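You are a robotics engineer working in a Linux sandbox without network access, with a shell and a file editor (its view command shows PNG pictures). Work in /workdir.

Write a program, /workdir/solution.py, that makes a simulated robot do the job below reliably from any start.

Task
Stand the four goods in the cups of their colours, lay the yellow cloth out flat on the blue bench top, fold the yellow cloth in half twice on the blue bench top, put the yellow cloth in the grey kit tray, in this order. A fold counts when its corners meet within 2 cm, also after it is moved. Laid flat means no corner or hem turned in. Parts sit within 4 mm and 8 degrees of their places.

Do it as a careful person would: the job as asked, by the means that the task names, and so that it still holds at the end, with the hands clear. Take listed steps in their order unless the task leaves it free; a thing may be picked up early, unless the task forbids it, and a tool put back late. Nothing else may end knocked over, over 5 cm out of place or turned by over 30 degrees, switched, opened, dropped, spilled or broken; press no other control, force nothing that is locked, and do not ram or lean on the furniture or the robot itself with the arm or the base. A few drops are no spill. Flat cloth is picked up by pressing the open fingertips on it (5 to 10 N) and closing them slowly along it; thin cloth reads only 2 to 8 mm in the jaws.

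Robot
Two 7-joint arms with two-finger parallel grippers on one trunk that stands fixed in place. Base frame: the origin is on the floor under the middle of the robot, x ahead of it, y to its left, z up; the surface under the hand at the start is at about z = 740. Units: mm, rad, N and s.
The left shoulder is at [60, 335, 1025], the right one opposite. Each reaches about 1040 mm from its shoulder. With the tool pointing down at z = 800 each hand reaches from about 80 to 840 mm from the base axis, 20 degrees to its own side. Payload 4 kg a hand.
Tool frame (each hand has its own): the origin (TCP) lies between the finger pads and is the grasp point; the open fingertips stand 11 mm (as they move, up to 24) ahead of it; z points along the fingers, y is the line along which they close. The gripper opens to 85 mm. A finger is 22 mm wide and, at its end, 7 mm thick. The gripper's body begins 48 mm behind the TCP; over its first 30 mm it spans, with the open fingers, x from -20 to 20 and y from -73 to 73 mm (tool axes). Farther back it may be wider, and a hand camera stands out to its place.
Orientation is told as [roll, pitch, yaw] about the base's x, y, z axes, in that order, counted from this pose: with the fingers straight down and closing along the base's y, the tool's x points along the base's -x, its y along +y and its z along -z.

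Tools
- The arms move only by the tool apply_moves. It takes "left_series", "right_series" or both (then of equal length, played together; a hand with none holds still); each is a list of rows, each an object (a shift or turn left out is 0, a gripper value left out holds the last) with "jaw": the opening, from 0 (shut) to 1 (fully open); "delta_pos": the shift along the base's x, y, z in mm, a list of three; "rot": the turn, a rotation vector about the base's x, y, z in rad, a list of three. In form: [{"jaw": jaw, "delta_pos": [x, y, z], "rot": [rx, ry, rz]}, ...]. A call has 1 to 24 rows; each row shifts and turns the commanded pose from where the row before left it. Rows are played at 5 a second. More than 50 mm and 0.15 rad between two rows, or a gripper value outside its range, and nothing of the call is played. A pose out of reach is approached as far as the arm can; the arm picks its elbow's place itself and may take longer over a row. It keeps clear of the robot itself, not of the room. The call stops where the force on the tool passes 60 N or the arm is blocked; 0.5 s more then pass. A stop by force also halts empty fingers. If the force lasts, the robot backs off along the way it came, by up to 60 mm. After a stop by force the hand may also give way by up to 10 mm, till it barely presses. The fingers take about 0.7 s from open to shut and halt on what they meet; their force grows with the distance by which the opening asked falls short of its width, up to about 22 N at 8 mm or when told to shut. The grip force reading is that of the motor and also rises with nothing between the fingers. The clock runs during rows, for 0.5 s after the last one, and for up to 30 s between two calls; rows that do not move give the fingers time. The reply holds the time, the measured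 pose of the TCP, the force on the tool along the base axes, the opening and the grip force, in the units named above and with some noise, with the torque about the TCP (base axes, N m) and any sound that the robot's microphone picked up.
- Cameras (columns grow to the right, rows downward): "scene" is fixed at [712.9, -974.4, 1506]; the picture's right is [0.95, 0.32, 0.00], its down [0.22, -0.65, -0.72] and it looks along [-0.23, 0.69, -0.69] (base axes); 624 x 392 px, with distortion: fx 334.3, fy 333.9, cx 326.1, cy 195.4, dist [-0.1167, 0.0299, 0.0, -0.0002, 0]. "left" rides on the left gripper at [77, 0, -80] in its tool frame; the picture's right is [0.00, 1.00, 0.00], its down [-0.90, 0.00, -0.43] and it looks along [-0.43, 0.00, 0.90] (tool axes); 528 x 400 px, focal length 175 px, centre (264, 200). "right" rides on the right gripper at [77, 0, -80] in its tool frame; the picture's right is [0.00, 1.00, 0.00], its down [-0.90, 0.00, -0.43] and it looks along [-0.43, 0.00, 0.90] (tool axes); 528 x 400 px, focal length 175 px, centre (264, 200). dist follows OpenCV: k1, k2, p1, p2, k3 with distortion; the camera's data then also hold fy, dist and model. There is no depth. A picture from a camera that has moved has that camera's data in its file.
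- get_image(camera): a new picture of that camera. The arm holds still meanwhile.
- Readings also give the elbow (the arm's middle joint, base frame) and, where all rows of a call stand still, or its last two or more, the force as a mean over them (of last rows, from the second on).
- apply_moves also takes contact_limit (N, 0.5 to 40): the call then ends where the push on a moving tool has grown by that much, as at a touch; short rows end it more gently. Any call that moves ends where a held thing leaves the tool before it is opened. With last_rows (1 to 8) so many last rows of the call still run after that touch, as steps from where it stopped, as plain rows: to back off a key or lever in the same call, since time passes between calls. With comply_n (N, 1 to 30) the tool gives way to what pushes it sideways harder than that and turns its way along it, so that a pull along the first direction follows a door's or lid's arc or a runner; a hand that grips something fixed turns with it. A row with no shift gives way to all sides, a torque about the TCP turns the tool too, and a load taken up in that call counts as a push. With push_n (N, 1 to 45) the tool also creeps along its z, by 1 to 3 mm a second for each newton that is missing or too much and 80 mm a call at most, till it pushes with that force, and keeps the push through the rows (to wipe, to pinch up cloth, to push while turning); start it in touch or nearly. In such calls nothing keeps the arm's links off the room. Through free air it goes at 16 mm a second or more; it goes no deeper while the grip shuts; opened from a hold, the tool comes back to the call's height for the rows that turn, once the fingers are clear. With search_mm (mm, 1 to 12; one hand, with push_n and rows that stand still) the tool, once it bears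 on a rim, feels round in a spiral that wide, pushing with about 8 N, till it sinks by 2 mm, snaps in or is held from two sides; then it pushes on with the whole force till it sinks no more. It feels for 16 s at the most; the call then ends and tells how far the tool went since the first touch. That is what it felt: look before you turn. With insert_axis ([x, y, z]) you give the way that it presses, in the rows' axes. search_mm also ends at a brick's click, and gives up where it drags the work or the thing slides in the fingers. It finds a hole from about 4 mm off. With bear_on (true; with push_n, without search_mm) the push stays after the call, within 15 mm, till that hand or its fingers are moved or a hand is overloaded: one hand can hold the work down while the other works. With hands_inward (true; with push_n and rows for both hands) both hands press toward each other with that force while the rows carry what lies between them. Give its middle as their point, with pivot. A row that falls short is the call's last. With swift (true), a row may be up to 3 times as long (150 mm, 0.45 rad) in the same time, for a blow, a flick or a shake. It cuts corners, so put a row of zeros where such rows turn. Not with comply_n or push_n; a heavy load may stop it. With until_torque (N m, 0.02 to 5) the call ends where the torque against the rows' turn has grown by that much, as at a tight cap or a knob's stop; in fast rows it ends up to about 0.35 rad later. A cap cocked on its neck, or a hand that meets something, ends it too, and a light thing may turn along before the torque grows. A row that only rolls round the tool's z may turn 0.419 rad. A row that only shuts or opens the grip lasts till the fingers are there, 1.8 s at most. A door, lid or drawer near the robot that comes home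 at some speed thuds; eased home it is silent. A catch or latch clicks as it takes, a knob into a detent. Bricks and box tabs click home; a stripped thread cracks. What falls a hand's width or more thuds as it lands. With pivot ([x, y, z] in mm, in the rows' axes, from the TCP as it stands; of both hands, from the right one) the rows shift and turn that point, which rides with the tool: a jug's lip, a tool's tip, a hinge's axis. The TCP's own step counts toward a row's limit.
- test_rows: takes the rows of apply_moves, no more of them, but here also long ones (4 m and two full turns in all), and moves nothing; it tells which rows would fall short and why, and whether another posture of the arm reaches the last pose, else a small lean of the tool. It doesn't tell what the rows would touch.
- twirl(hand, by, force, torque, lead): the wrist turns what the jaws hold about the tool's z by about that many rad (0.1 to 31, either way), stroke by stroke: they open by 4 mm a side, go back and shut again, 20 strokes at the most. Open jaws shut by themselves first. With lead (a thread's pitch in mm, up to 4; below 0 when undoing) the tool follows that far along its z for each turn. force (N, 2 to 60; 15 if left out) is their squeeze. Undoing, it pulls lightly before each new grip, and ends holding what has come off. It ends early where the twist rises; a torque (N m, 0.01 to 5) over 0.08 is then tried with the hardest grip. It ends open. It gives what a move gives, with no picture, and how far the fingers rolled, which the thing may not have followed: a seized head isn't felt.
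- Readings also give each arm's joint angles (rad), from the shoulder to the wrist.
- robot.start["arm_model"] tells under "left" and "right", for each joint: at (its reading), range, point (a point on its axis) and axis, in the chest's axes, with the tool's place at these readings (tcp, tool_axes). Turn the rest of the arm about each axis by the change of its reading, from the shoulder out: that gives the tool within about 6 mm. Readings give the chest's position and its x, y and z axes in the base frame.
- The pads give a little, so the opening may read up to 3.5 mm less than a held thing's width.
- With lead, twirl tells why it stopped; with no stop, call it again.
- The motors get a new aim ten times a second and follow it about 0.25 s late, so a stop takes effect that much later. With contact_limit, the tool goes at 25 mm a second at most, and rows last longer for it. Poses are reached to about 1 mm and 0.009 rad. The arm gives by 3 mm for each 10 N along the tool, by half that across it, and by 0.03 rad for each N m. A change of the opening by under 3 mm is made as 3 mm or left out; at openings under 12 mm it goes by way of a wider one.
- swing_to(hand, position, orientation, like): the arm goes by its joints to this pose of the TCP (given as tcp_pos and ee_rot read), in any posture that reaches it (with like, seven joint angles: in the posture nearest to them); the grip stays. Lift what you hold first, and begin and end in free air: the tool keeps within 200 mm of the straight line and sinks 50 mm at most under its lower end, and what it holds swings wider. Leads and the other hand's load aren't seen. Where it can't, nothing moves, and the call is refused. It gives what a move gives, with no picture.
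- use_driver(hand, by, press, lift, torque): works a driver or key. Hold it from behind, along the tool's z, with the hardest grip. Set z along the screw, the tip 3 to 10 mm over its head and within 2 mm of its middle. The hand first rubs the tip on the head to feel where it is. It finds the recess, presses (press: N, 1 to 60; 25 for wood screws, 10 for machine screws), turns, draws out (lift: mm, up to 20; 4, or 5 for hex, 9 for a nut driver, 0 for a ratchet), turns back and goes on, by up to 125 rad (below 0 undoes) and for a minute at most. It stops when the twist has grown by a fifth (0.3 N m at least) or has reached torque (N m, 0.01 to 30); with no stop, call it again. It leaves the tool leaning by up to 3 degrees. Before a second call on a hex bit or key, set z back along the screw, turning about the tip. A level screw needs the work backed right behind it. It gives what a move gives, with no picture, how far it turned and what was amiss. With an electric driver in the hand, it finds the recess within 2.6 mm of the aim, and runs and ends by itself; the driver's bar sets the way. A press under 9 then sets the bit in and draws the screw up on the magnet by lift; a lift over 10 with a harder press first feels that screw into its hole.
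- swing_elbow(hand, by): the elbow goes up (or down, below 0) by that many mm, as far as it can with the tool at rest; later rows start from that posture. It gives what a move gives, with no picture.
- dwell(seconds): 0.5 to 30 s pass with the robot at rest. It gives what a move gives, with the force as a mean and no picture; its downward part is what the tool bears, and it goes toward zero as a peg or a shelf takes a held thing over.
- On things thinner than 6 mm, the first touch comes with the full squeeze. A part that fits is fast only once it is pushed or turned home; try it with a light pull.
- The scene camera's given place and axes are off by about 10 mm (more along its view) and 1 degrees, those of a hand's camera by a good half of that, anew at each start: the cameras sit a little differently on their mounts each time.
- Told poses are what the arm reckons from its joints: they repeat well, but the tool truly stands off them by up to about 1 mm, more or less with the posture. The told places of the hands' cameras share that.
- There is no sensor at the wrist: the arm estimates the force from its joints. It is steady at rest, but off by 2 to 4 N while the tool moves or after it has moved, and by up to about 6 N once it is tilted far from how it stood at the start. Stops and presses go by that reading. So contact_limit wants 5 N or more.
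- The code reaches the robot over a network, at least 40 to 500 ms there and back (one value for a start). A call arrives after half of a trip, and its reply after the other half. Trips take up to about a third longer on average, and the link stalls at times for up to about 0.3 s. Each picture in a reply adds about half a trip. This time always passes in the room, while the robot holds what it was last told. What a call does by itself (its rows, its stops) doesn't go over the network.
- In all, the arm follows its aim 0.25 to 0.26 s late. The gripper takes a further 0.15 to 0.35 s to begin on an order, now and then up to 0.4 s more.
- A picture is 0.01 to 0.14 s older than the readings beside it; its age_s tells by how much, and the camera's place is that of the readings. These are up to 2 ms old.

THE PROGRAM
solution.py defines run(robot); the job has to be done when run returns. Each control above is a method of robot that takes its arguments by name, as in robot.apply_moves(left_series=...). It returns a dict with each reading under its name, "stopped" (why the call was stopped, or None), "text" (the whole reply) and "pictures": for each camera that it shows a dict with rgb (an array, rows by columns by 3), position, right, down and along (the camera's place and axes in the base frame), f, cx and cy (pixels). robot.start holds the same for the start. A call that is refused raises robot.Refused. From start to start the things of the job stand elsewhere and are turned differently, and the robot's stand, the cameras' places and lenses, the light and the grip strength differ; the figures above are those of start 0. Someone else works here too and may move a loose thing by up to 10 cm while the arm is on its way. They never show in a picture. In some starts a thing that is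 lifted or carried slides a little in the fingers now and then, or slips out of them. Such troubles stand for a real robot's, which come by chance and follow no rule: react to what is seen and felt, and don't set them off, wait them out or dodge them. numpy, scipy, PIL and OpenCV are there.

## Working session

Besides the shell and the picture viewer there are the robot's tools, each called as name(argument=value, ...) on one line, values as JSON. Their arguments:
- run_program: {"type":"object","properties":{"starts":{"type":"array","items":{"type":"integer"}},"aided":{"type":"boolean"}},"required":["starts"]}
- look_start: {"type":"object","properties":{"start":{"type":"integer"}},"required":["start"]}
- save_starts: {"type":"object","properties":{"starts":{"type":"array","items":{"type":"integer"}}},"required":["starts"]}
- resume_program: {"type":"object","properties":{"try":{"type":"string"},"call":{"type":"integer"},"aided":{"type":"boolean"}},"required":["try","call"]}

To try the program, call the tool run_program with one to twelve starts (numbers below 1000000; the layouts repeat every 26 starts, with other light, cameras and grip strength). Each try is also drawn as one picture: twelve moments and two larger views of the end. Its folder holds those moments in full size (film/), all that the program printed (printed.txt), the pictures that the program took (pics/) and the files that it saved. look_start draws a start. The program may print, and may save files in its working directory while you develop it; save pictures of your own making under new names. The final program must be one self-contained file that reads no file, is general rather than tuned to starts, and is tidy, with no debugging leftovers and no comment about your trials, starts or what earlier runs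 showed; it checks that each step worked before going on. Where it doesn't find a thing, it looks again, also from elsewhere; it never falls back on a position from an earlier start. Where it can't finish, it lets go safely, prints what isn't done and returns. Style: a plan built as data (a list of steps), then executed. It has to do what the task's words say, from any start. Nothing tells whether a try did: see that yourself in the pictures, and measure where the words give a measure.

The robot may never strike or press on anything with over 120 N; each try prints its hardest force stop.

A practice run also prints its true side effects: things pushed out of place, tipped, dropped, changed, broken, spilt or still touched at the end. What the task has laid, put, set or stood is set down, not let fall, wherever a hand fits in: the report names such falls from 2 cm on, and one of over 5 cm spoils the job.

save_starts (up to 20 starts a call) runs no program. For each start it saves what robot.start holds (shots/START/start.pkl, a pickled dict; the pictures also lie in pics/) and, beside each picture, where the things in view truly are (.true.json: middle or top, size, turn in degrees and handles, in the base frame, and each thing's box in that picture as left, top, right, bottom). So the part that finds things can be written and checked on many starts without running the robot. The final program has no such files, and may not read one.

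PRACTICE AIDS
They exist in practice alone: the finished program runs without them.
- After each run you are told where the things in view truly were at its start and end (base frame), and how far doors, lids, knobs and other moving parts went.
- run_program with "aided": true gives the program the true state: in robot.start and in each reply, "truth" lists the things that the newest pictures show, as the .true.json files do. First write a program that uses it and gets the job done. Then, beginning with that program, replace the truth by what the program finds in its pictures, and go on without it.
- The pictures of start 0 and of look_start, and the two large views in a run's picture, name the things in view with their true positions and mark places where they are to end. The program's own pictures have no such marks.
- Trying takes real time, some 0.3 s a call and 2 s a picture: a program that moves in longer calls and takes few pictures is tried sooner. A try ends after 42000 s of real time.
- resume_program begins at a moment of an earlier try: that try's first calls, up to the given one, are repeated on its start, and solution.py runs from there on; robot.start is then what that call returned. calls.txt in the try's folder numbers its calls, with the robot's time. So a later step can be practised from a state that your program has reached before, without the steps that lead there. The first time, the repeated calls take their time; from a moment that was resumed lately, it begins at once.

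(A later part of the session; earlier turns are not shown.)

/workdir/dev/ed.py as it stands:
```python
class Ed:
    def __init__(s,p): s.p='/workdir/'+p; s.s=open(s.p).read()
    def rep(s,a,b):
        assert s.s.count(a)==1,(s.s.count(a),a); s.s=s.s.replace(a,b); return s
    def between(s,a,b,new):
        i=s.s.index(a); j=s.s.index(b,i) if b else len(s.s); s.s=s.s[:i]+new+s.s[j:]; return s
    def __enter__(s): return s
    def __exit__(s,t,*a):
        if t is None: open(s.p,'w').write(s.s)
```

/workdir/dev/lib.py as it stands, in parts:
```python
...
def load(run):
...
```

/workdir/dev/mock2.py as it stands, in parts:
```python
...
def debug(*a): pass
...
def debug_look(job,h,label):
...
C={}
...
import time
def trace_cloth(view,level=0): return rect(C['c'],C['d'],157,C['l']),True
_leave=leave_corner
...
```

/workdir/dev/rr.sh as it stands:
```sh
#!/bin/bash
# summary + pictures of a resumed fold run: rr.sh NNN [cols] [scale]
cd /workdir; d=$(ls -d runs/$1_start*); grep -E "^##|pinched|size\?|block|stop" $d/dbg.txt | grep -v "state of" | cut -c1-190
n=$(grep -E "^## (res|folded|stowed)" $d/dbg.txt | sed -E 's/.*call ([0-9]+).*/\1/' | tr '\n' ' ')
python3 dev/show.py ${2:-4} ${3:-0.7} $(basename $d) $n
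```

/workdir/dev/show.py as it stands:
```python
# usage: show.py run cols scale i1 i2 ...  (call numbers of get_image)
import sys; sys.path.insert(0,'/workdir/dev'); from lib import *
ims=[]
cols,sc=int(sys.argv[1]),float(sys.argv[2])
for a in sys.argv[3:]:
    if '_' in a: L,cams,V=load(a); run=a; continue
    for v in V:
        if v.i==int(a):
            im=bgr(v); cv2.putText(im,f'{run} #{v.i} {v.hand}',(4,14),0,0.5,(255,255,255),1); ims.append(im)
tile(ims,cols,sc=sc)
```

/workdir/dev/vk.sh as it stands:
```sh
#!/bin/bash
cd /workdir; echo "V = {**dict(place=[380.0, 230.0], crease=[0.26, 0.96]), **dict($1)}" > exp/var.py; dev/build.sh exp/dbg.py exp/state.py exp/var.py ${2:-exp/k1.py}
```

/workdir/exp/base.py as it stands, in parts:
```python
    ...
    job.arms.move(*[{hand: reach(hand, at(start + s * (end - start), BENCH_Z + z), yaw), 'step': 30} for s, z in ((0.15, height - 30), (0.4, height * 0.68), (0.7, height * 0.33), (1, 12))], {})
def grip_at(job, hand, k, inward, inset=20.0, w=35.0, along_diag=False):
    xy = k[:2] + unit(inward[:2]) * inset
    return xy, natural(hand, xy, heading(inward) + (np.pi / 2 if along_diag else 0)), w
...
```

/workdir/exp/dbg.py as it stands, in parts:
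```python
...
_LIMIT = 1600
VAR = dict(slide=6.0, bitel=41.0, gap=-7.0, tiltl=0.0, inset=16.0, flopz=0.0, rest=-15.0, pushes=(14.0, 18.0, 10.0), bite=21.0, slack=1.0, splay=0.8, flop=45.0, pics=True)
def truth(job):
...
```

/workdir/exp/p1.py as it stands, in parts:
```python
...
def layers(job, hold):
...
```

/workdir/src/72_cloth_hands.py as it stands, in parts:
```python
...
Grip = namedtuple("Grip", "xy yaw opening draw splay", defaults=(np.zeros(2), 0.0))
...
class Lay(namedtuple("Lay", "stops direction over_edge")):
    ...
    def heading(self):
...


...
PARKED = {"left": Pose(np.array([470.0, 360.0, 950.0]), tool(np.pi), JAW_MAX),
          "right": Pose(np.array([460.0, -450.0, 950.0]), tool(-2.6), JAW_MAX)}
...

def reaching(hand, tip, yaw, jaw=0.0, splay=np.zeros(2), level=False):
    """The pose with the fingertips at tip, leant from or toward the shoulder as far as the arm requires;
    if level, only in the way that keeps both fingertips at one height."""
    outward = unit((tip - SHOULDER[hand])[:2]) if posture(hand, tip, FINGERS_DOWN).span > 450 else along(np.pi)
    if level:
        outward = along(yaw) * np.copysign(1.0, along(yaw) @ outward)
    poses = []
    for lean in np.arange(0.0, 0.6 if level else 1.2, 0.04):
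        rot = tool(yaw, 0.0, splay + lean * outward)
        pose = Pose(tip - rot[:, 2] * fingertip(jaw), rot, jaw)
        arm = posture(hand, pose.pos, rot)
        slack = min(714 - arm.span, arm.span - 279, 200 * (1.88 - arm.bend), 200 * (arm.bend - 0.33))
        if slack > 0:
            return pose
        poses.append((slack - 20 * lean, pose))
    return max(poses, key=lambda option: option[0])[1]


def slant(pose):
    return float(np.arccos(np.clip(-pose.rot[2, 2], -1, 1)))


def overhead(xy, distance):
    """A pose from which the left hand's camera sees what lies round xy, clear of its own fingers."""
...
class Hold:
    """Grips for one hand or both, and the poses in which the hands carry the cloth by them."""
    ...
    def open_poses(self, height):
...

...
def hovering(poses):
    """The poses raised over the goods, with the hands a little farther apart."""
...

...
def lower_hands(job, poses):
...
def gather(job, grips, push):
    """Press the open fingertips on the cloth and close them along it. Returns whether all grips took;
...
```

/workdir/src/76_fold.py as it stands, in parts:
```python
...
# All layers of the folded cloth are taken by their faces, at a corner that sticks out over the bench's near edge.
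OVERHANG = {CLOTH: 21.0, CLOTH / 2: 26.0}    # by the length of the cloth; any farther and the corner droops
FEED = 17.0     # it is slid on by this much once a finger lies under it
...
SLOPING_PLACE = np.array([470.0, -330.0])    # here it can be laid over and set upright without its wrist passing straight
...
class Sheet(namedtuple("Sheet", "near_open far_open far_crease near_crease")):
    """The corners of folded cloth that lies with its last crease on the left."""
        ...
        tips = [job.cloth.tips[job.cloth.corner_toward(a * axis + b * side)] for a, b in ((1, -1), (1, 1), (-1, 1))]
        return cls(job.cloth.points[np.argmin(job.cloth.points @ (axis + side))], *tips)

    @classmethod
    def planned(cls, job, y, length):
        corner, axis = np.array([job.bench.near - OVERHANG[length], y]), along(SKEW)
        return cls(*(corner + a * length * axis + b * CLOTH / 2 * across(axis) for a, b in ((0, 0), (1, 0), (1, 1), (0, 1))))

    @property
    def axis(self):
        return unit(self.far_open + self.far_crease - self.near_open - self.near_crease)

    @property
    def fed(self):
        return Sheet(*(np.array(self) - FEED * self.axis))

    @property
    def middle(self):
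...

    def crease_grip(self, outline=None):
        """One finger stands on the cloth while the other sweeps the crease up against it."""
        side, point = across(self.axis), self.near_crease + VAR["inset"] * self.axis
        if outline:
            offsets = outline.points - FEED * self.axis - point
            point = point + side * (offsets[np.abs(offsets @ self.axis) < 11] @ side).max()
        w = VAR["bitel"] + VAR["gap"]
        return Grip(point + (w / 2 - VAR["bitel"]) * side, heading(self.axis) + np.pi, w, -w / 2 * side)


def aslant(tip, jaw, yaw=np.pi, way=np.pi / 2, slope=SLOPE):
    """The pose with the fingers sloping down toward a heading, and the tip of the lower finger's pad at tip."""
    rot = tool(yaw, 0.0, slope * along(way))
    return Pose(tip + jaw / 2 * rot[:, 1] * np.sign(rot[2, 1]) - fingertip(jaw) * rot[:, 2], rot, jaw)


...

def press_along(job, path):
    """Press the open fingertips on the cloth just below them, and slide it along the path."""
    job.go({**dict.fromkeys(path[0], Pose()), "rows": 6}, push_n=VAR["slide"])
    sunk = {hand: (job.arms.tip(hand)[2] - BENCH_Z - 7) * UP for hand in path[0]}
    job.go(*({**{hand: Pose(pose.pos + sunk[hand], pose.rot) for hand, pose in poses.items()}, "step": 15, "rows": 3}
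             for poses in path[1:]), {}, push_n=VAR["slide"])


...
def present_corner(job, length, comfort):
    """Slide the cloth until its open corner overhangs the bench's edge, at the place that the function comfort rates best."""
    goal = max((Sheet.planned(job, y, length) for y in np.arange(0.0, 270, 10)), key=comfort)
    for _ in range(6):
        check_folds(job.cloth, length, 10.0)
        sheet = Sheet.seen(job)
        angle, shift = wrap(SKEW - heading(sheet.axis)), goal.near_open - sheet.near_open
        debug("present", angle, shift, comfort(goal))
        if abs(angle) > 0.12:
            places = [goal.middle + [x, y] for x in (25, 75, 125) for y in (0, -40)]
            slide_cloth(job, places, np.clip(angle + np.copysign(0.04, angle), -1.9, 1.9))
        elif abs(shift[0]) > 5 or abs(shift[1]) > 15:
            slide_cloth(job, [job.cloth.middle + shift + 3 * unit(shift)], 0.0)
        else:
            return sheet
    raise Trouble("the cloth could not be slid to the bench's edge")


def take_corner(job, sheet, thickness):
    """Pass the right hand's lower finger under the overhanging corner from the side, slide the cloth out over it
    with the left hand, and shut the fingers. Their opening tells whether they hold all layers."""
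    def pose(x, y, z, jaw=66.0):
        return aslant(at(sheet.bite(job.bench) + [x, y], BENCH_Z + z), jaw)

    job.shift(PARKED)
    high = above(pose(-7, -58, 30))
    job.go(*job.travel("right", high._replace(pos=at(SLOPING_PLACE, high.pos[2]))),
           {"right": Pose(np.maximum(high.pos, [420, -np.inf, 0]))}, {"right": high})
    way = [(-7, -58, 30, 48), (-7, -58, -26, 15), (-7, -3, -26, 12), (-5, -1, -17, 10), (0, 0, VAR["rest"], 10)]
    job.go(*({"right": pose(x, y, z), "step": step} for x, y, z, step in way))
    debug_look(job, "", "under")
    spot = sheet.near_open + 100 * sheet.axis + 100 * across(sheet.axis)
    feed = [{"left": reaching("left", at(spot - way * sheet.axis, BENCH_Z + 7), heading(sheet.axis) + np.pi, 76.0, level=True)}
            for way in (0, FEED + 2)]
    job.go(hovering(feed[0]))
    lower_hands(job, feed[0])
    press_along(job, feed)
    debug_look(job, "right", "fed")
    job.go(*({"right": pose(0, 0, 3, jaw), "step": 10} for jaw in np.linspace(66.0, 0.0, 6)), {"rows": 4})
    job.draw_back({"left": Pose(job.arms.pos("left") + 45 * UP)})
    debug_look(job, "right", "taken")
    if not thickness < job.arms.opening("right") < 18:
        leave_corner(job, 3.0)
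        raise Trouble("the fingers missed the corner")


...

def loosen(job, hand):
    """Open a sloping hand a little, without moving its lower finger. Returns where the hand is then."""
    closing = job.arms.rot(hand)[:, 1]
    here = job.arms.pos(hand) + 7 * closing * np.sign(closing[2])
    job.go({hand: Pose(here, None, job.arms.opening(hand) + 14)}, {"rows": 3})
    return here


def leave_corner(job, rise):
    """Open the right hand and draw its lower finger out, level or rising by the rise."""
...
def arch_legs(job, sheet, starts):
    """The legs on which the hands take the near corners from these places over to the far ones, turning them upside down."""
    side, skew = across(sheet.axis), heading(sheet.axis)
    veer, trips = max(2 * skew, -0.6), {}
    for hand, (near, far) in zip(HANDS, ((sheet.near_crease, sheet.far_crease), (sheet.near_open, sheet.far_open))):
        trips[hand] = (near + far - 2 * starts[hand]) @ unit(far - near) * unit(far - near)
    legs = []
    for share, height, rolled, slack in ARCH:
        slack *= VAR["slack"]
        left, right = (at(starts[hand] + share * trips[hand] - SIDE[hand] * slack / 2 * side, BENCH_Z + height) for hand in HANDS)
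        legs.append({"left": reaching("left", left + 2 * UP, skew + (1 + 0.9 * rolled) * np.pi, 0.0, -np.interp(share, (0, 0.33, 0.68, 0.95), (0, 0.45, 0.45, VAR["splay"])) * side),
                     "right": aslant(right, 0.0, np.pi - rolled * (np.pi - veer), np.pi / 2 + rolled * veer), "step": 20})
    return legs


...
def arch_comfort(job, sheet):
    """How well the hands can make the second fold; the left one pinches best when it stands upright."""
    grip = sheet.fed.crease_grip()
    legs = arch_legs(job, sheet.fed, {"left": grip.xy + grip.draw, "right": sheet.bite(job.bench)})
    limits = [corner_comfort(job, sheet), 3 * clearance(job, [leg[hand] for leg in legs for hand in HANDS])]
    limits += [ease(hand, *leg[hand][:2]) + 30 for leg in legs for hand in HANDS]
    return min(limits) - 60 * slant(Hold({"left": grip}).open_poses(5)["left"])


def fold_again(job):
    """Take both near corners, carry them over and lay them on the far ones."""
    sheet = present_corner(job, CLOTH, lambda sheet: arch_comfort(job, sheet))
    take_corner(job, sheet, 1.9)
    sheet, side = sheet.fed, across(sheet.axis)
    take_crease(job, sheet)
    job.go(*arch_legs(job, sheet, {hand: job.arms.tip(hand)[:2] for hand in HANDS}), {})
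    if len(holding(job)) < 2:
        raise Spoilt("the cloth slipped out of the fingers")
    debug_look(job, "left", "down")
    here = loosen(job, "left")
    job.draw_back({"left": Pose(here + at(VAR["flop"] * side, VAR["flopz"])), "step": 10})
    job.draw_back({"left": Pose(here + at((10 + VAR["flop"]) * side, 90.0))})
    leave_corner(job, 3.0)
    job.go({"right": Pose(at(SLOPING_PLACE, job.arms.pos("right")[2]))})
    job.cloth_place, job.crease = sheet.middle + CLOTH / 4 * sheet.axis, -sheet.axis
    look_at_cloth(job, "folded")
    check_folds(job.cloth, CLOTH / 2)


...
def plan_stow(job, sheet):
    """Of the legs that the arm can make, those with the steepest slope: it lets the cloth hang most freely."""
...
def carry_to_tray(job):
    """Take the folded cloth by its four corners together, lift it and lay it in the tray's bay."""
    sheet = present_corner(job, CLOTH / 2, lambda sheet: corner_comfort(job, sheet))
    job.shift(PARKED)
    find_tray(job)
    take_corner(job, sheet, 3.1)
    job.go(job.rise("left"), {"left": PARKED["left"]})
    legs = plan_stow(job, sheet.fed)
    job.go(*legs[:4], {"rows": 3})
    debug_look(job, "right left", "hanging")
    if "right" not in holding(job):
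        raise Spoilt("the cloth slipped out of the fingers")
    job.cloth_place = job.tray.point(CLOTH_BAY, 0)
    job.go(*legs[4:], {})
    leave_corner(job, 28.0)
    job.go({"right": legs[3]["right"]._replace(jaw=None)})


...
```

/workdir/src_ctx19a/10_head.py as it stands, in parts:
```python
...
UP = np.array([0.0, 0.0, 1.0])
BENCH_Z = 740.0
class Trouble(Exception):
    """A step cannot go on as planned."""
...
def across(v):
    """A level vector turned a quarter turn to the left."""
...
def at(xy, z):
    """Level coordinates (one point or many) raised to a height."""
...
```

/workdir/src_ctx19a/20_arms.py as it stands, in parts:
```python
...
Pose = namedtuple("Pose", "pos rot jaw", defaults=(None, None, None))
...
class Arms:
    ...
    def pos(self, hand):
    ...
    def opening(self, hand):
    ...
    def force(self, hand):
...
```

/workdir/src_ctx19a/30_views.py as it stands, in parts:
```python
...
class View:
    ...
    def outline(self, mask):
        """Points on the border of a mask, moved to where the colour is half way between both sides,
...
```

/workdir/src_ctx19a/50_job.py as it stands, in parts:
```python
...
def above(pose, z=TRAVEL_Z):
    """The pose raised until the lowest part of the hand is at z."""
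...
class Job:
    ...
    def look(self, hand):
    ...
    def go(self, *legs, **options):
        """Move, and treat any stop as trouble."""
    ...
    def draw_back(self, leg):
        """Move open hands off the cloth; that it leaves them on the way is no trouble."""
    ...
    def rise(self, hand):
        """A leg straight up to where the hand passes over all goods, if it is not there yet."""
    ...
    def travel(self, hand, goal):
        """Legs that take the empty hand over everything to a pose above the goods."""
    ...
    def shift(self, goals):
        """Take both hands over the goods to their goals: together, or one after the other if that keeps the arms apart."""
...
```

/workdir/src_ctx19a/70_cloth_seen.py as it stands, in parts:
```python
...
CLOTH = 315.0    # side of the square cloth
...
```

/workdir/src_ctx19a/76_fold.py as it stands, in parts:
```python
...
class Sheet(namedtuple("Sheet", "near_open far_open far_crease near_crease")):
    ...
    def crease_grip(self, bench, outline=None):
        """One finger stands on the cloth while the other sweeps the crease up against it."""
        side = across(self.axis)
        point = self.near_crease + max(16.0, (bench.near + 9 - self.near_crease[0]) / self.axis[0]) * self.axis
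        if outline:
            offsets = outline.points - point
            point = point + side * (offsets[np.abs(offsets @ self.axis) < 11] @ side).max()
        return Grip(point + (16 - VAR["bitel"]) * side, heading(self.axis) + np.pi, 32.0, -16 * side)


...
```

resume_program(try="079_start127", call=420, aided=true)

```text
start 127: the program ran to its end; ended at 972 s after 52 calls; force stops 0; side effects: none; picture: runs/087_start127/film.png
truly, at the start (base frame, mm): teal spray bottle middle [598.0, -187.0, 794.0], turned 101.0 degrees; orange keyboard brush middle [448.0, 2.0, 779.0], turned -44.0 degrees; red air blower middle [463.0, -69.0, 796.0], turned 69.0 degrees; purple swab tube middle [518.0, 19.0, 786.0], turned -38.0 degrees; yellow cloth middle [469.0, 121.0, 763.0], its own corners [[434.0, 86.0, 741.0], [513.0, 37.0, 741.0], [440.0, 61.0, 777.0], [493.0, 231.0, 741.0]], 21% lying open; blue bench top top [505.0, -5.0, 740.0], turned -90.0 degrees; grey kit tray top [379.0, -295.0, 744.0], turned -90.0 degrees; grey kit tray middle [415.0, -295.0, 755.0], turned -90.0 degrees
truly, at the end (base frame, mm): teal spray bottle middle [521.0, -216.0, 798.0], turned 100.0 degrees; orange keyboard brush middle [521.0, -264.0, 783.0], turned 3.0 degrees; red air blower middle [522.0, -319.0, 800.0], turned 49.0 degrees; purple swab tube middle [521.0, -377.0, 790.0], turned -81.0 degrees; yellow cloth middle [355.0, 207.0, 743.0], its own corners [[186.0, 197.0, 727.0], [475.0, 85.0, 741.0], [475.0, 84.0, 743.0], [188.0, 192.0, 733.0]], 49% lying open; blue bench top top [505.0, -5.0, 740.0], turned -90.0 degrees; grey kit tray top [379.0, -295.0, 744.0], turned -90.0 degrees; grey kit tray middle [415.0, -295.0, 755.0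], turned -90.0 degrees; red scrap tray middle [485.0, -770.0, 754.0], turned -90.0 degrees
```

```bash
cd /workdir && dev/rr.sh 087 | tail -n +3
```

```text
11 t897.6 mv2  l[488, 175, 812] w76.0 F[1, 0, 0] e280 r[300, 254, 812] w76.0 F[-1, 0, 0] e-20 stopped in row 2 (left hand): the held thing left the tool; the commanded pose is now the measur
## turned call 14 [[223, 209, 746], [513, 88, 741], [514, 87, 743], [227, 206, 746]] [314, 2, 311, 5, 316, 309] open 0.49 top 764.00 err 316/316
    size? 0.48 [-12.31  -0.07   0.93   1.35] [8.97 4.53 0.4  6.85] 6.56
## turned call 23 [[191, 201, 744], [483, 78, 741], [483, 76, 743], [195, 198, 744]] [317, 3, 313, 5, 318, 312] open 0.49 top 764.00 err 318/318
    size? 0.48 [-12.63   1.02  -2.09   6.24] [4.8  5.18 0.2  6.49] 7.70
## turned call 32 [[199, 195, 746], [490, 77, 741], [490, 75, 743], [203, 193, 746]] [314, 3, 310, 4, 315, 310] open 0.49 top 764.00 err 315/315
    size? 0.48 [-11.98  -0.7    0.82   4.79] [4.34 4.54 0.18 6.23] 7.10
## res under call 37 rel [[292, -158, -9], [292, -160, -7], [6, -42, -2], [2, -39, -1]] jaws 65.90 85.30 tip [198. 235. 750.] F [2. 0. 1.]
## res fed call 41 rel [[278, -150, -9], [-14, -34, -7], [278, -151, -7], [-10, -38, -5]] jaws 65.90 76.90 tip [198. 235. 750.] F [2. 1. 0.]
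## res taken call 44 rel [[274, -129, -1], [274, -130, 1], [-14, -14, 11], [-10, -18, 15]] jaws 2.40 76.40 tip [201. 214. 742.] F [1. 0. 0.]
    pinched [2.4] [744]
## res pinched call 47 rel [[275, -129, -2], [275, -130, 0], [-13, -14, 10], [-9, -18, 14]] jaws 2.40 2.40 tip [200. 214. 743.] F [ 2.  0. -0.]
48 t961.6 mv12  l[255, 295, 789] w0.8 F[-2, 0, -1] e330 r[213, 192, 784] w2.4 F[1, 0, -1] e-43 stopped in row 3 (left hand): the held thing left the tool; the commanded pose is now the measu
## Could not exp: stopped in row 3 (left hand): the held thing left the tool; the commanded pose is now the measured one.
## Not done: exp.
```

View /workdir/view/a.png

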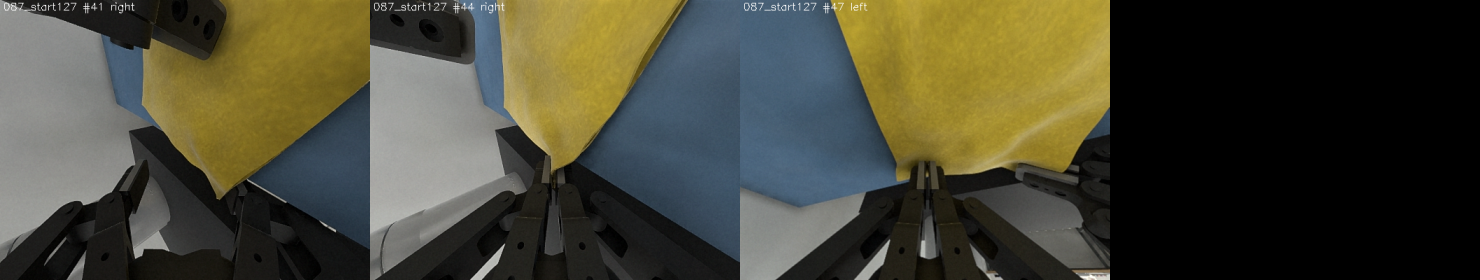

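```bash
cd /workdir; cat > /tmp/e.py <<'E'
import sys; sys.path.insert(0,'dev')
from ed import Ed
with Ed('src/76_fold.py') as e:
    e.between('OVERHANG = {','SKEW =','''OVERHANG = {CLOTH: 21.0, CLOTH / 2: 26.0}    # by the length of the cloth; much farther and the corner droops
FEED = 19.0     # it is slid on by this much once a finger lies under it
''')
    e.between('''    @property
    def fed(self):''','''    @property
    def middle''','''    def fed(self, distance):
        return Sheet(*(np.array(self) - distance * self.axis))

''')
    e.rep('''            offsets = outline.points - FEED * self.axis - point
            point = point + side * (offsets[np.abs(offsets @ self.axis) < 11] @ side).max()''','''            offsets = outline.points - point
            point = point + side * (offsets[np.abs(offsets @ self.axis - FEED) < 11] @ side).max()''')
    e.rep('''    """Slide the cloth until its open corner overhangs the bench's edge, at the place that the function comfort rates best."""''',
          '''    """Slide the cloth until its open corner overhangs the bench's edge, at the place that the function comfort rates best.
    Returns its corners and how far it remains to be fed."""''')
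    e.rep('elif abs(shift[0]) > 5 or abs(shift[1]) > 15:','elif not -6 < shift[0] < 11 or abs(shift[1]) > 15:')
    e.rep('''        else:
            return sheet
''','''        else:
            return sheet, FEED - shift[0]
''')
    e.rep('def take_corner(job, sheet, thickness):','def take_corner(job, sheet, feed, thickness):')
    e.rep('''    feed = [{"left": reaching''','''    path = [{"left": reaching''')
    e.rep('for way in (0, FEED + 2)]','for way in (0, feed + 3)]')
    e.rep('''    job.go(hovering(feed[0]))
    lower_hands(job, feed[0])
    press_along(job, feed)''','''    job.go(hovering(path[0]))
    lower_hands(job, path[0])
    press_along(job, path)''')
    e.rep('''    sheet = present_corner(job, CLOTH, lambda''','''    sheet, feed = present_corner(job, CLOTH, lambda''')
    e.rep('''    take_corner(job, sheet, 1.9)
    sheet, side = sheet.fed, across''','''    take_corner(job, sheet, feed, 1.9)
    sheet, side = sheet.fed(feed), across''')
    e.rep('sheet.fed.crease_grip()','sheet.fed(FEED).crease_grip()'); e.rep('arch_legs(job, sheet.fed, {','arch_legs(job, sheet.fed(FEED), {')
    e.rep('''    sheet = present_corner(job, CLOTH / 2''','''    sheet, feed = present_corner(job, CLOTH / 2''')
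    e.rep('take_corner(job, sheet, 3.1)','take_corner(job, sheet, feed, 3.1)'); e.rep('plan_stow(job, sheet.fed)','plan_stow(job, sheet.fed(feed))')
with Ed('exp/dbg.py') as e:
    e.rep('pushes=(14.0, 18.0, 10.0)','pushes=(9.0, 14.0, 18.0)'); e.rep('bitel=41.0, gap=-7.0','bitel=36.0, gap=9.0'); e.rep('bite=21.0','bite=23.0')
E
python3 /tmp/e.py; dev/vk.sh "fold=True" exp/g2.py; sed -i 's/|block|stop"/|block|stopped in.*force"/' dev/rr.sh
```

```text
(no output)
```

resume_program(try="079_start127", call=420, aided=true)

```text
start 127: the program ran to its end; ended at 984 s after 63 calls; force stops 0; side effects: none; picture: runs/088_start127/film.png
truly, at the start (base frame, mm): teal spray bottle middle [598.0, -187.0, 794.0], turned 101.0 degrees; orange keyboard brush middle [448.0, 2.0, 779.0], turned -44.0 degrees; red air blower middle [463.0, -69.0, 796.0], turned 69.0 degrees; purple swab tube middle [518.0, 19.0, 786.0], turned -38.0 degrees; yellow cloth middle [469.0, 121.0, 763.0], its own corners [[434.0, 86.0, 741.0], [513.0, 37.0, 741.0], [440.0, 61.0, 777.0], [493.0, 231.0, 741.0]], 21% lying open; blue bench top top [505.0, -5.0, 740.0], turned -90.0 degrees; grey kit tray top [379.0, -295.0, 744.0], turned -90.0 degrees; grey kit tray middle [415.0, -295.0, 755.0], turned -90.0 degrees
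truly, at the end (base frame, mm): teal spray bottle middle [521.0, -216.0, 798.0], turned 100.0 degrees; orange keyboard brush middle [521.0, -264.0, 783.0], turned 3.0 degrees; red air blower middle [522.0, -319.0, 800.0], turned 49.0 degrees; purple swab tube middle [521.0, -377.0, 790.0], turned -81.0 degrees; yellow cloth middle [437.0, 189.0, 746.0], its own corners [[457.0, 89.0, 757.0], [507.0, 105.0, 741.0], [509.0, 108.0, 742.0], [443.0, 92.0, 757.0]], 28% lying open; blue bench top top [505.0, -5.0, 740.0], turned -90.0 degrees; grey kit tray top [379.0, -295.0, 744.0], turned -90.0 degrees; grey kit tray middle [415.0, -295.0, 755.0], turned -90.0 degrees; red scrap tray middle [485.0, -770.0, 754.0], turned -90.0 degrees
```

```bash
cd /workdir && dev/rr.sh 088 | tail -n +3 | grep -v size
```

```text
## turned call 13 [[222, 209, 746], [514, 90, 741], [514, 89, 743], [227, 206, 746]] [315, 2, 310, 6, 316, 310] open 0.49 top 763.00 err 316/316
## turned call 22 [[192, 198, 744], [487, 82, 741], [487, 81, 743], [197, 195, 745]] [317, 2, 312, 6, 317, 311] open 0.49 top 764.00 err 317/317
## res under call 27 rel [[287, -155, -10], [287, -156, -8], [-6, -37, -1], [-2, -40, 0]] jaws 66.40 85.30 tip [200. 237. 751.] F [ 0.  0. -0.]
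## res fed call 31 rel [[286, -155, -10], [286, -156, -8], [-7, -37, -2], [-3, -41, -1]] jaws 66.40 76.40 tip [200. 237. 751.] F [-0.  1.  0.]
## res taken call 34 rel [[286, -134, -3], [286, -135, -1], [-2, -20, 15], [8, -22, 17]] jaws 2.40 76.40 tip [200. 216. 744.] F [1. 1. 3.]
    pinched [2.8] [744]
## res pinched call 37 rel [[286, -130, -3], [286, -131, -1], [-2, -20, 14], [8, -22, 17]] jaws 2.40 2.80 tip [200. 216. 744.] F [1. 1. 2.]
## res down call 43 rel [[23, -27, -12], [23, -28, -10], [-6, -19, 15], [-22, -13, 17]] jaws 2.00 2.80 tip [464. 113. 753.] F [ 1. -1. -0.]
## res down call 47 rel [[43, -8, -12], [45, -5, -11], [-6, -19, 15], [-22, -13, 17]] jaws 2.00 16.80 tip [464. 113. 753.] F [ 2. -1. -1.]
## folded call 61 [[457, 89, 757], [507, 105, 741], [509, 108, 742], [443, 92, 757]] [55, 4, 70, 14, 57, 67] open 0.28 top 766.00 err 70/68
## Could not exp: the folds are uneven.
## Not done: exp.
```

View /workdir/view/a.png

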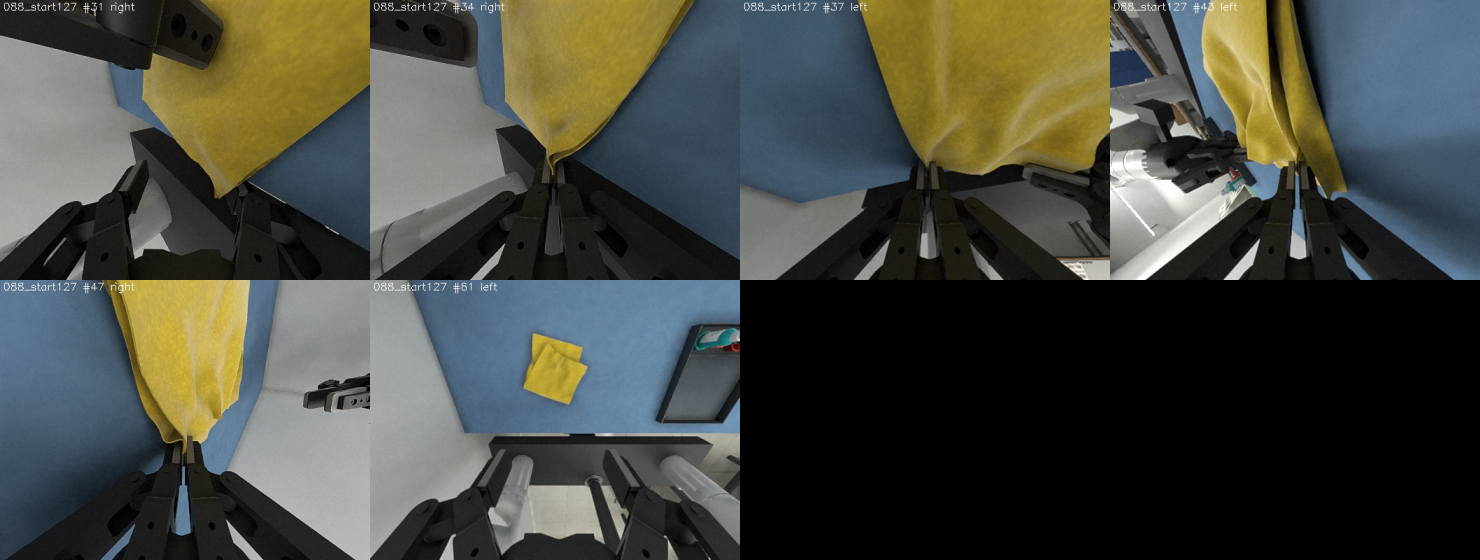

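```bash
cd /workdir && sed -n '/turned call 22/,/res down call 47/p' runs/088_start127/dbg.txt | grep -v "^##" | cut -c1-150;  sed -n '/res under call 37/,/res fed/p' runs/087_start127/dbg.txt | grep -v "^##" | cut -c1-150
```

```text
    size? 0.48 [-12.59   2.19  -1.81   5.9 ] [4.78 4.87 1.   6.18] 7.33
    present 0.01 [5.02 2.94] -8.20
23 t920.1 mv8  l[470, 360, 950] w85.3 F[0, -1, 0] e323 r[460, -450, 950] w85.3 F[-1, 2, 1] e-370 
24 t923.3 mv13  r[456, -195, 918] w66.4 F[0, 1, 0] e-418 
25 t926.8 mv13  r[193, 163, 919] w66.4 F[-1, 0, 1] e-182 
26 t930.2 mv14  r[200, 223, 762] w66.4 F[0, 0, 0] e-19 
27 t931.6 mv4  l[320, 250, 906] w76.4 F[0, 1, 0] e306 
28 t933.3 mv6  l[322, 250, 762] w76.4 F[1, 0, 3] e258 
29 t935.1 mv6 {'push_n': 6.0} l[322, 251, 759] w76.4 F[1, 0, 3] e258 
30 t936.5 mv4 {'push_n': 6.0} l[306, 257, 758] w76.4 F[1, 1, 1] e253 
31 get_image {'camera': 'right'}
32 t939.3 mv11  r[200, 197, 759] w2.4 F[2, 2, 3] e-20 
33 t940.2 mv1  l[306, 257, 803] w76.4 F[-1, 0, 0] e267 
34 get_image {'camera': 'right'}
35 t941.9 mv5  l[254, 324, 771] w45.2 F[-2, 0, 1] e285 
36 t943.9 mv7 {'push_n': 9.0} l[244, 305, 767] w2.8 F[1, 4, 10] e269 
    pinched [2.8] [744]
37 get_image {'camera': 'left'}
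38 t947.7 mv12  l[324, 273, 864] w3.2 F[-1, -2, -1] e362 r[285, 168, 856] w2.4 F[1, 2, 0] e-140 
39 t948.6 swing_elbow {'hand': 'right', 'by': 200.0} r[285, 168, 856] w2.4 F[2, 2, 0] e-140  right hand out of reach, approached as far as the arm can
40 t950.7 mv8  l[415, 232, 863] w3.2 F[-3, -4, 2] e316 r[375, 134, 856] w2.0 F[0, 2, 0] e-173 
41 t951.6 swing_elbow {'hand': 'right', 'by': 200.0} r[375, 134, 856] w2.0 F[0, 2, 0] e-172  right hand out of reach, approached as far as the arm can
42 t954.4 mv11  l[503, 207, 771] w2.8 F[0, -2, 3] e333 r[454, 97, 768] w2.0 F[1, -1, 0] e-148 
43 get_image {'camera': 'left'}
44 t955.8 mv4  l[500, 204, 775] w16.8 F[1, -2, 0] e330 
45 t957.4 mv5  l[515, 245, 775] w16.8 F[0, -4, 1] e356 
46 t958.4 mv2  l[521, 254, 866] w16.8 F[0, -2, 1] e353 
37 t948.4 mv4  l[326, 248, 907] w76.4 F[0, 1, 1] e303 
38 t950.1 mv6  l[326, 248, 762] w76.4 F[1, 0, 2] e257 
39 t951.9 mv6 {'push_n': 6.0} l[327, 248, 758] w76.4 F[0, 0, 2] e256 
40 t953.3 mv4 {'push_n': 6.0} l[309, 256, 757] w76.9 F[2, -1, 4] e254 
```

```bash
cd /workdir; cat > /tmp/e.py <<'E'
import sys; sys.path.insert(0,'dev')
from ed import Ed
with Ed('src/72_cloth_hands.py') as e:
    e.rep('splay=np.zeros(2), level=False):','splay=np.zeros(2), level=False, closest=279.0):')
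    e.rep('arm.span - 279,','arm.span - closest,')
with Ed('src/76_fold.py') as e:
    e.between('    def fed(self, distance):','''    @property
    def middle''','''    def fed(self, distance):
        return Sheet(*(np.array(self) - distance * self.axis))

''')
    e.between('    def crease_grip(self, outline=None):','def aslant(','''    def crease_grip(self, outline=None):
        """The grip in which one finger stands on the cloth while the other sweeps the crease up against it, and its pose.
        That finger holds the better the less the hand leans."""
        side, point = across(self.axis), self.near_crease + VAR["inset"] * self.axis
        if outline:
            offsets = outline.points - point
            point = point + side * (offsets[np.abs(offsets @ self.axis) < 11] @ side).max()
        w = VAR["bitel"] + VAR["gap"]
        grip = Grip(point + (w / 2 - VAR["bitel"]) * side, heading(self.axis) + np.pi, w, -w / 2 * side)
        return grip, reaching("left", at(grip.xy, BENCH_Z + 6), grip.yaw, grip.opening, level=True, closest=VAR["closest"])


''')
    e.between('def press_along(job, path):','    sunk = {','''def press_along(job, path):
    """Press the open fingertips on the cloth just below them, and slide it along the path."""
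    push = VAR["slide"] + np.clip(max(job.arms.force(hand)[2] for hand in path[0]), 0, 3)
    job.go({**dict.fromkeys(path[0], Pose()), "rows": 8}, push_n=push)
''')
    e.rep('''for poses in path[1:]), {}, push_n=VAR["slide"])
''','''for poses in path[1:]), {}, push_n=push)
    job.draw_back({hand: Pose(job.arms.pos(hand) + 60 * UP) for hand in path[0]})
''')
    e.rep('''    press_along(job, path)
    job.draw_back({hand: Pose(job.arms.pos(hand) + 60 * UP) for hand in path[0]})
''','''    press_along(job, path)
''')
    e.between('def take_corner(job, sheet, feed, thickness):','def loosen(','''def feed_corner(job, sheet, distance):
    """Slide the cloth farther out over the edge with the left hand. Returns its corners; the far ones show how far it went."""
    for _ in range(3):
        spot = sheet.near_open + 100 * sheet.axis + 100 * across(sheet.axis)
        path = [{"left": reaching("left", at(spot - way * sheet.axis, BENCH_Z + 7), heading(sheet.axis) + np.pi, 76.0, level=True)}
                for way in (0, distance + 3)]
        job.go(hovering(path[0]))
        lower_hands(job, path[0])
        press_along(job, path)
        job.go({"left": overhead(sheet.middle, 440)}, {})
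        job.cloth = trace_cloth(job.look("left"))[0] or job.cloth
        seen = Sheet.seen(job)
        way = (sheet.far_open - seen.far_open) @ sheet.axis
        debug("fed", distance, way, seen.near_open - sheet.fed(way).near_open)
        sheet, distance = seen._replace(near_open=sheet.fed(way).near_open), distance - way
        if distance < 6:
            break
    return sheet


def take_corner(job, sheet, feed, thickness):
    """Pass the right hand's lower finger under the overhanging corner from the side, feed the cloth out over it and shut
    the fingers, whose opening tells whether they hold all layers. Returns where the cloth's corners were last."""
    def pose(x, y, z, jaw=66.0):
        return aslant(at(bite + [x, y], BENCH_Z + z), jaw)

    bite = sheet.bite(job.bench)
    job.shift(PARKED)
    high = above(pose(-7, -58, 30))
    job.go(*job.travel("right", high._replace(pos=at(SLOPING_PLACE, high.pos[2]))),
           {"right": Pose(np.maximum(high.pos, [420, -np.inf, 0]))}, {"right": high})
    way = [(-7, -58, 30, 48), (-7, -58, -26, 15), (-7, -3, -26, 12), (-5, -1, -17, 10), (0, 0, VAR["rest"], 10)]
    job.go(*({"right": pose(x, y, z), "step": step} for x, y, z, step in way))
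    debug_look(job, "", "under")
    sheet = feed_corner(job, sheet, feed)
    debug_look(job, "right", "fed")
    job.go(*({"right": pose(0, 0, 3, jaw), "step": 10} for jaw in np.linspace(66.0, 0.0, 6)), {"rows": 4})
    debug_look(job, "right", "taken")
    if not thickness < job.arms.opening("right") < 18:
        leave_corner(job, 3.0)
        raise Trouble("the fingers missed the corner")
    return sheet


def take_crease(job, sheet):
    """Pinch the end of the halved cloth's crease with the left hand."""
    grip, pose = sheet.crease_grip(job.cloth)
    job.go(hovering({"left": pose}))
    for push in VAR["pushes"]:
        lower_hands(job, {"left": pose})
        if gather(job, {"left": grip}, push):
            debug_look(job, "left", "pinched")
            return
    leave_corner(job, 3.0)
    raise Trouble("the fingers missed the crease")


''')
    e.rep('''    take_corner(job, sheet, feed, 1.9)
    sheet, side = sheet.fed(feed), across(sheet.axis)
''','''    sheet = take_corner(job, sheet, feed, 1.9)
    side = across(sheet.axis)
''')
    e.rep('''    take_corner(job, sheet, feed, 3.1)
    job.go(job.rise("left"), {"left": PARKED["left"]})
    legs = plan_stow(job, sheet.fed(feed))''','''    sheet = take_corner(job, sheet, feed, 3.1)
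    job.go({"left": PARKED["left"]})
    legs = plan_stow(job, sheet)''')
    e.rep('grip = sheet.fed(FEED).crease_grip()','grip, pose = sheet.fed(FEED).crease_grip()')
    e.rep('slant(Hold({"left": grip}).open_poses(5)["left"])','slant(pose)')
    e.rep('left + 2 * UP','left + VAR["leftz"] * UP')
with Ed('exp/dbg.py') as e:
    e.rep('flopz=0.0, ','flopz=0.0, closest=256.0, leftz=7.0, '); e.rep('inset=16.0','inset=20.0')
with Ed('dev/mock2.py') as e:
    e.rep("def trace_cloth(","_pa=press_along\ndef press_along(job,path):\n    _pa(job,path)\n    if job.arms.pos('right')[2]<800 and 'right' not in path[0]: C['c']=C['c']+0.9*(path[-1]['left'].pos-path[0]['left'].pos)[:2]\ndef trace_cloth(")
E
python3 /tmp/e.py; dev/build.sh exp/dbg.py; python3 dev/mock2.py 2>&1 | sed "s/ sw[0-9]//g" | cut -c1-330 | tr -s ' ' | head -6; python3 - <<'E'
import pickle,collections
print(collections.Counter(int(b[0]) for b,t in pickle.load(open('/workdir/dev/layouts.pkl','rb'))))
E
dev/vk.sh "fold=True" exp/g2.py
```

```text
216 544 under fed taken pinched {'lj4': 12} y0 237 lean 0.24 down {'rj5': 8} down F under fed taken [slope 1.10 way 2.88 ease 4 roll 166 clear 0] hanging down S 
216 544 under fed taken pinched {'lj4': 13} y0 207 lean 0.24 down down F under fed taken [slope 1.10 way -1.94 ease 16 roll 323 clear 0] hanging down S 
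266 494 under fed taken pinched y0 177 lean 0.16 down down F under fed taken [slope 1.10 way -1.94 ease 19 roll 340 clear 0] hanging down S 
266 544 under fed taken pinched y0 177 lean 0.16 down down F under fed taken [slope 0.85 way -1.94 ease 31 roll 337 clear 0] hanging down S 
316 494 under fed taken pinched y0 127 lean 0.08 down down F under fed taken [slope 1.10 way 1.20 ease 24 roll 130 clear 0] hanging down S 
316 544 under fed taken pinched y0 127 lean 0.08 down down F under fed taken [slope 0.85 way 1.20 ease 19 roll 134 clear 0] hanging down S 
Counter({416: 6, 366: 6, 216: 6, 316: 5, 266: 3})
```

resume_program(try="079_start127", call=420, aided=true)

```text
start 127: the program ran to its end; ended at 994 s after 67 calls; force stops 0; side effects: none; picture: runs/089_start127/film.png
truly, at the start (base frame, mm): teal spray bottle middle [598.0, -187.0, 794.0], turned 101.0 degrees; orange keyboard brush middle [448.0, 2.0, 779.0], turned -44.0 degrees; red air blower middle [463.0, -69.0, 796.0], turned 69.0 degrees; purple swab tube middle [518.0, 19.0, 786.0], turned -38.0 degrees; yellow cloth middle [469.0, 121.0, 763.0], its own corners [[434.0, 86.0, 741.0], [513.0, 37.0, 741.0], [440.0, 61.0, 777.0], [493.0, 231.0, 741.0]], 21% lying open; blue bench top top [505.0, -5.0, 740.0], turned -90.0 degrees; grey kit tray top [379.0, -295.0, 744.0], turned -90.0 degrees; grey kit tray middle [415.0, -295.0, 755.0], turned -90.0 degrees
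truly, at the end (base frame, mm): teal spray bottle middle [521.0, -216.0, 798.0], turned 100.0 degrees; orange keyboard brush middle [521.0, -264.0, 783.0], turned 3.0 degrees; red air blower middle [522.0, -319.0, 800.0], turned 49.0 degrees; purple swab tube middle [521.0, -377.0, 790.0], turned -81.0 degrees; yellow cloth middle [425.0, 180.0, 746.0], its own corners [[468.0, 89.0, 741.0], [477.0, 93.0, 741.0], [486.0, 97.0, 742.0], [459.0, 85.0, 743.0]], 26% lying open; blue bench top top [505.0, -5.0, 740.0], turned -90.0 degrees; grey kit tray top [379.0, -295.0, 744.0], turned -90.0 degrees; grey kit tray middle [415.0, -295.0, 755.0], turned -90.0 degrees; red scrap tray middle [485.0, -770.0, 754.0], turned -90.0 degrees
```

```bash
cd /workdir && sed -i 's/|pinched|/|pinched|  fed|/' dev/rr.sh; dev/rr.sh 089 | tail -n +3 | grep -v size
```

```text
## turned call 14 [[222, 208, 746], [511, 89, 741], [511, 88, 743], [227, 206, 746]] [313, 2, 308, 5, 313, 307] open 0.49 top 764.00 err 313/313
## turned call 23 [[190, 201, 743], [484, 82, 741], [484, 81, 743], [195, 198, 743]] [317, 2, 312, 6, 318, 311] open 0.49 top 764.00 err 318/318
## res under call 28 rel [[284, -158, -10], [284, -159, -8], [-8, -37, -1], [-4, -41, 0]] jaws 66.40 85.30 tip [200. 240. 751.] F [-1. -1.  0.]
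    fed 13.67 15.07 [ 4.56 -3.05]
## res fed call 35 rel [[271, -153, -10], [271, -154, -8], [-20, -33, -7], [-16, -38, -5]] jaws 66.40 85.30 tip [199. 240. 751.] F [-1. -1.  0.]
## res taken call 37 rel [[269, -132, -2], [269, -133, 0], [-18, -15, 12], [-13, -19, 16]] jaws 2.80 85.30 tip [201. 219. 743.] F [1. 2. 3.]
    pinched [2.8] [744]
## res pinched call 41 rel [[269, -129, -2], [269, -130, 0], [-18, -15, 12], [-13, -19, 16]] jaws 2.80 2.80 tip [201. 219. 743.] F [1. 0. 3.]
## res down call 47 rel [[14, -23, -13], [14, -24, -11], [7, -23, 10], [-5, -21, 15]] jaws 2.40 2.80 tip [459. 113. 754.] F [ 0. -1.  0.]
## res down call 51 rel [[19, -20, -13], [28, -16, -12], [7, -24, 11], [-5, -21, 15]] jaws 2.40 16.80 tip [458. 113. 754.] F [ 1. -0.  1.]
## folded call 65 [[468, 89, 741], [477, 93, 741], [486, 97, 742], [459, 85, 743]] [10, 10, 30, 10, 20, 20] open 0.26 top 763.00 err 30/30
## Could not exp: the folds are uneven.
## Not done: exp.
```

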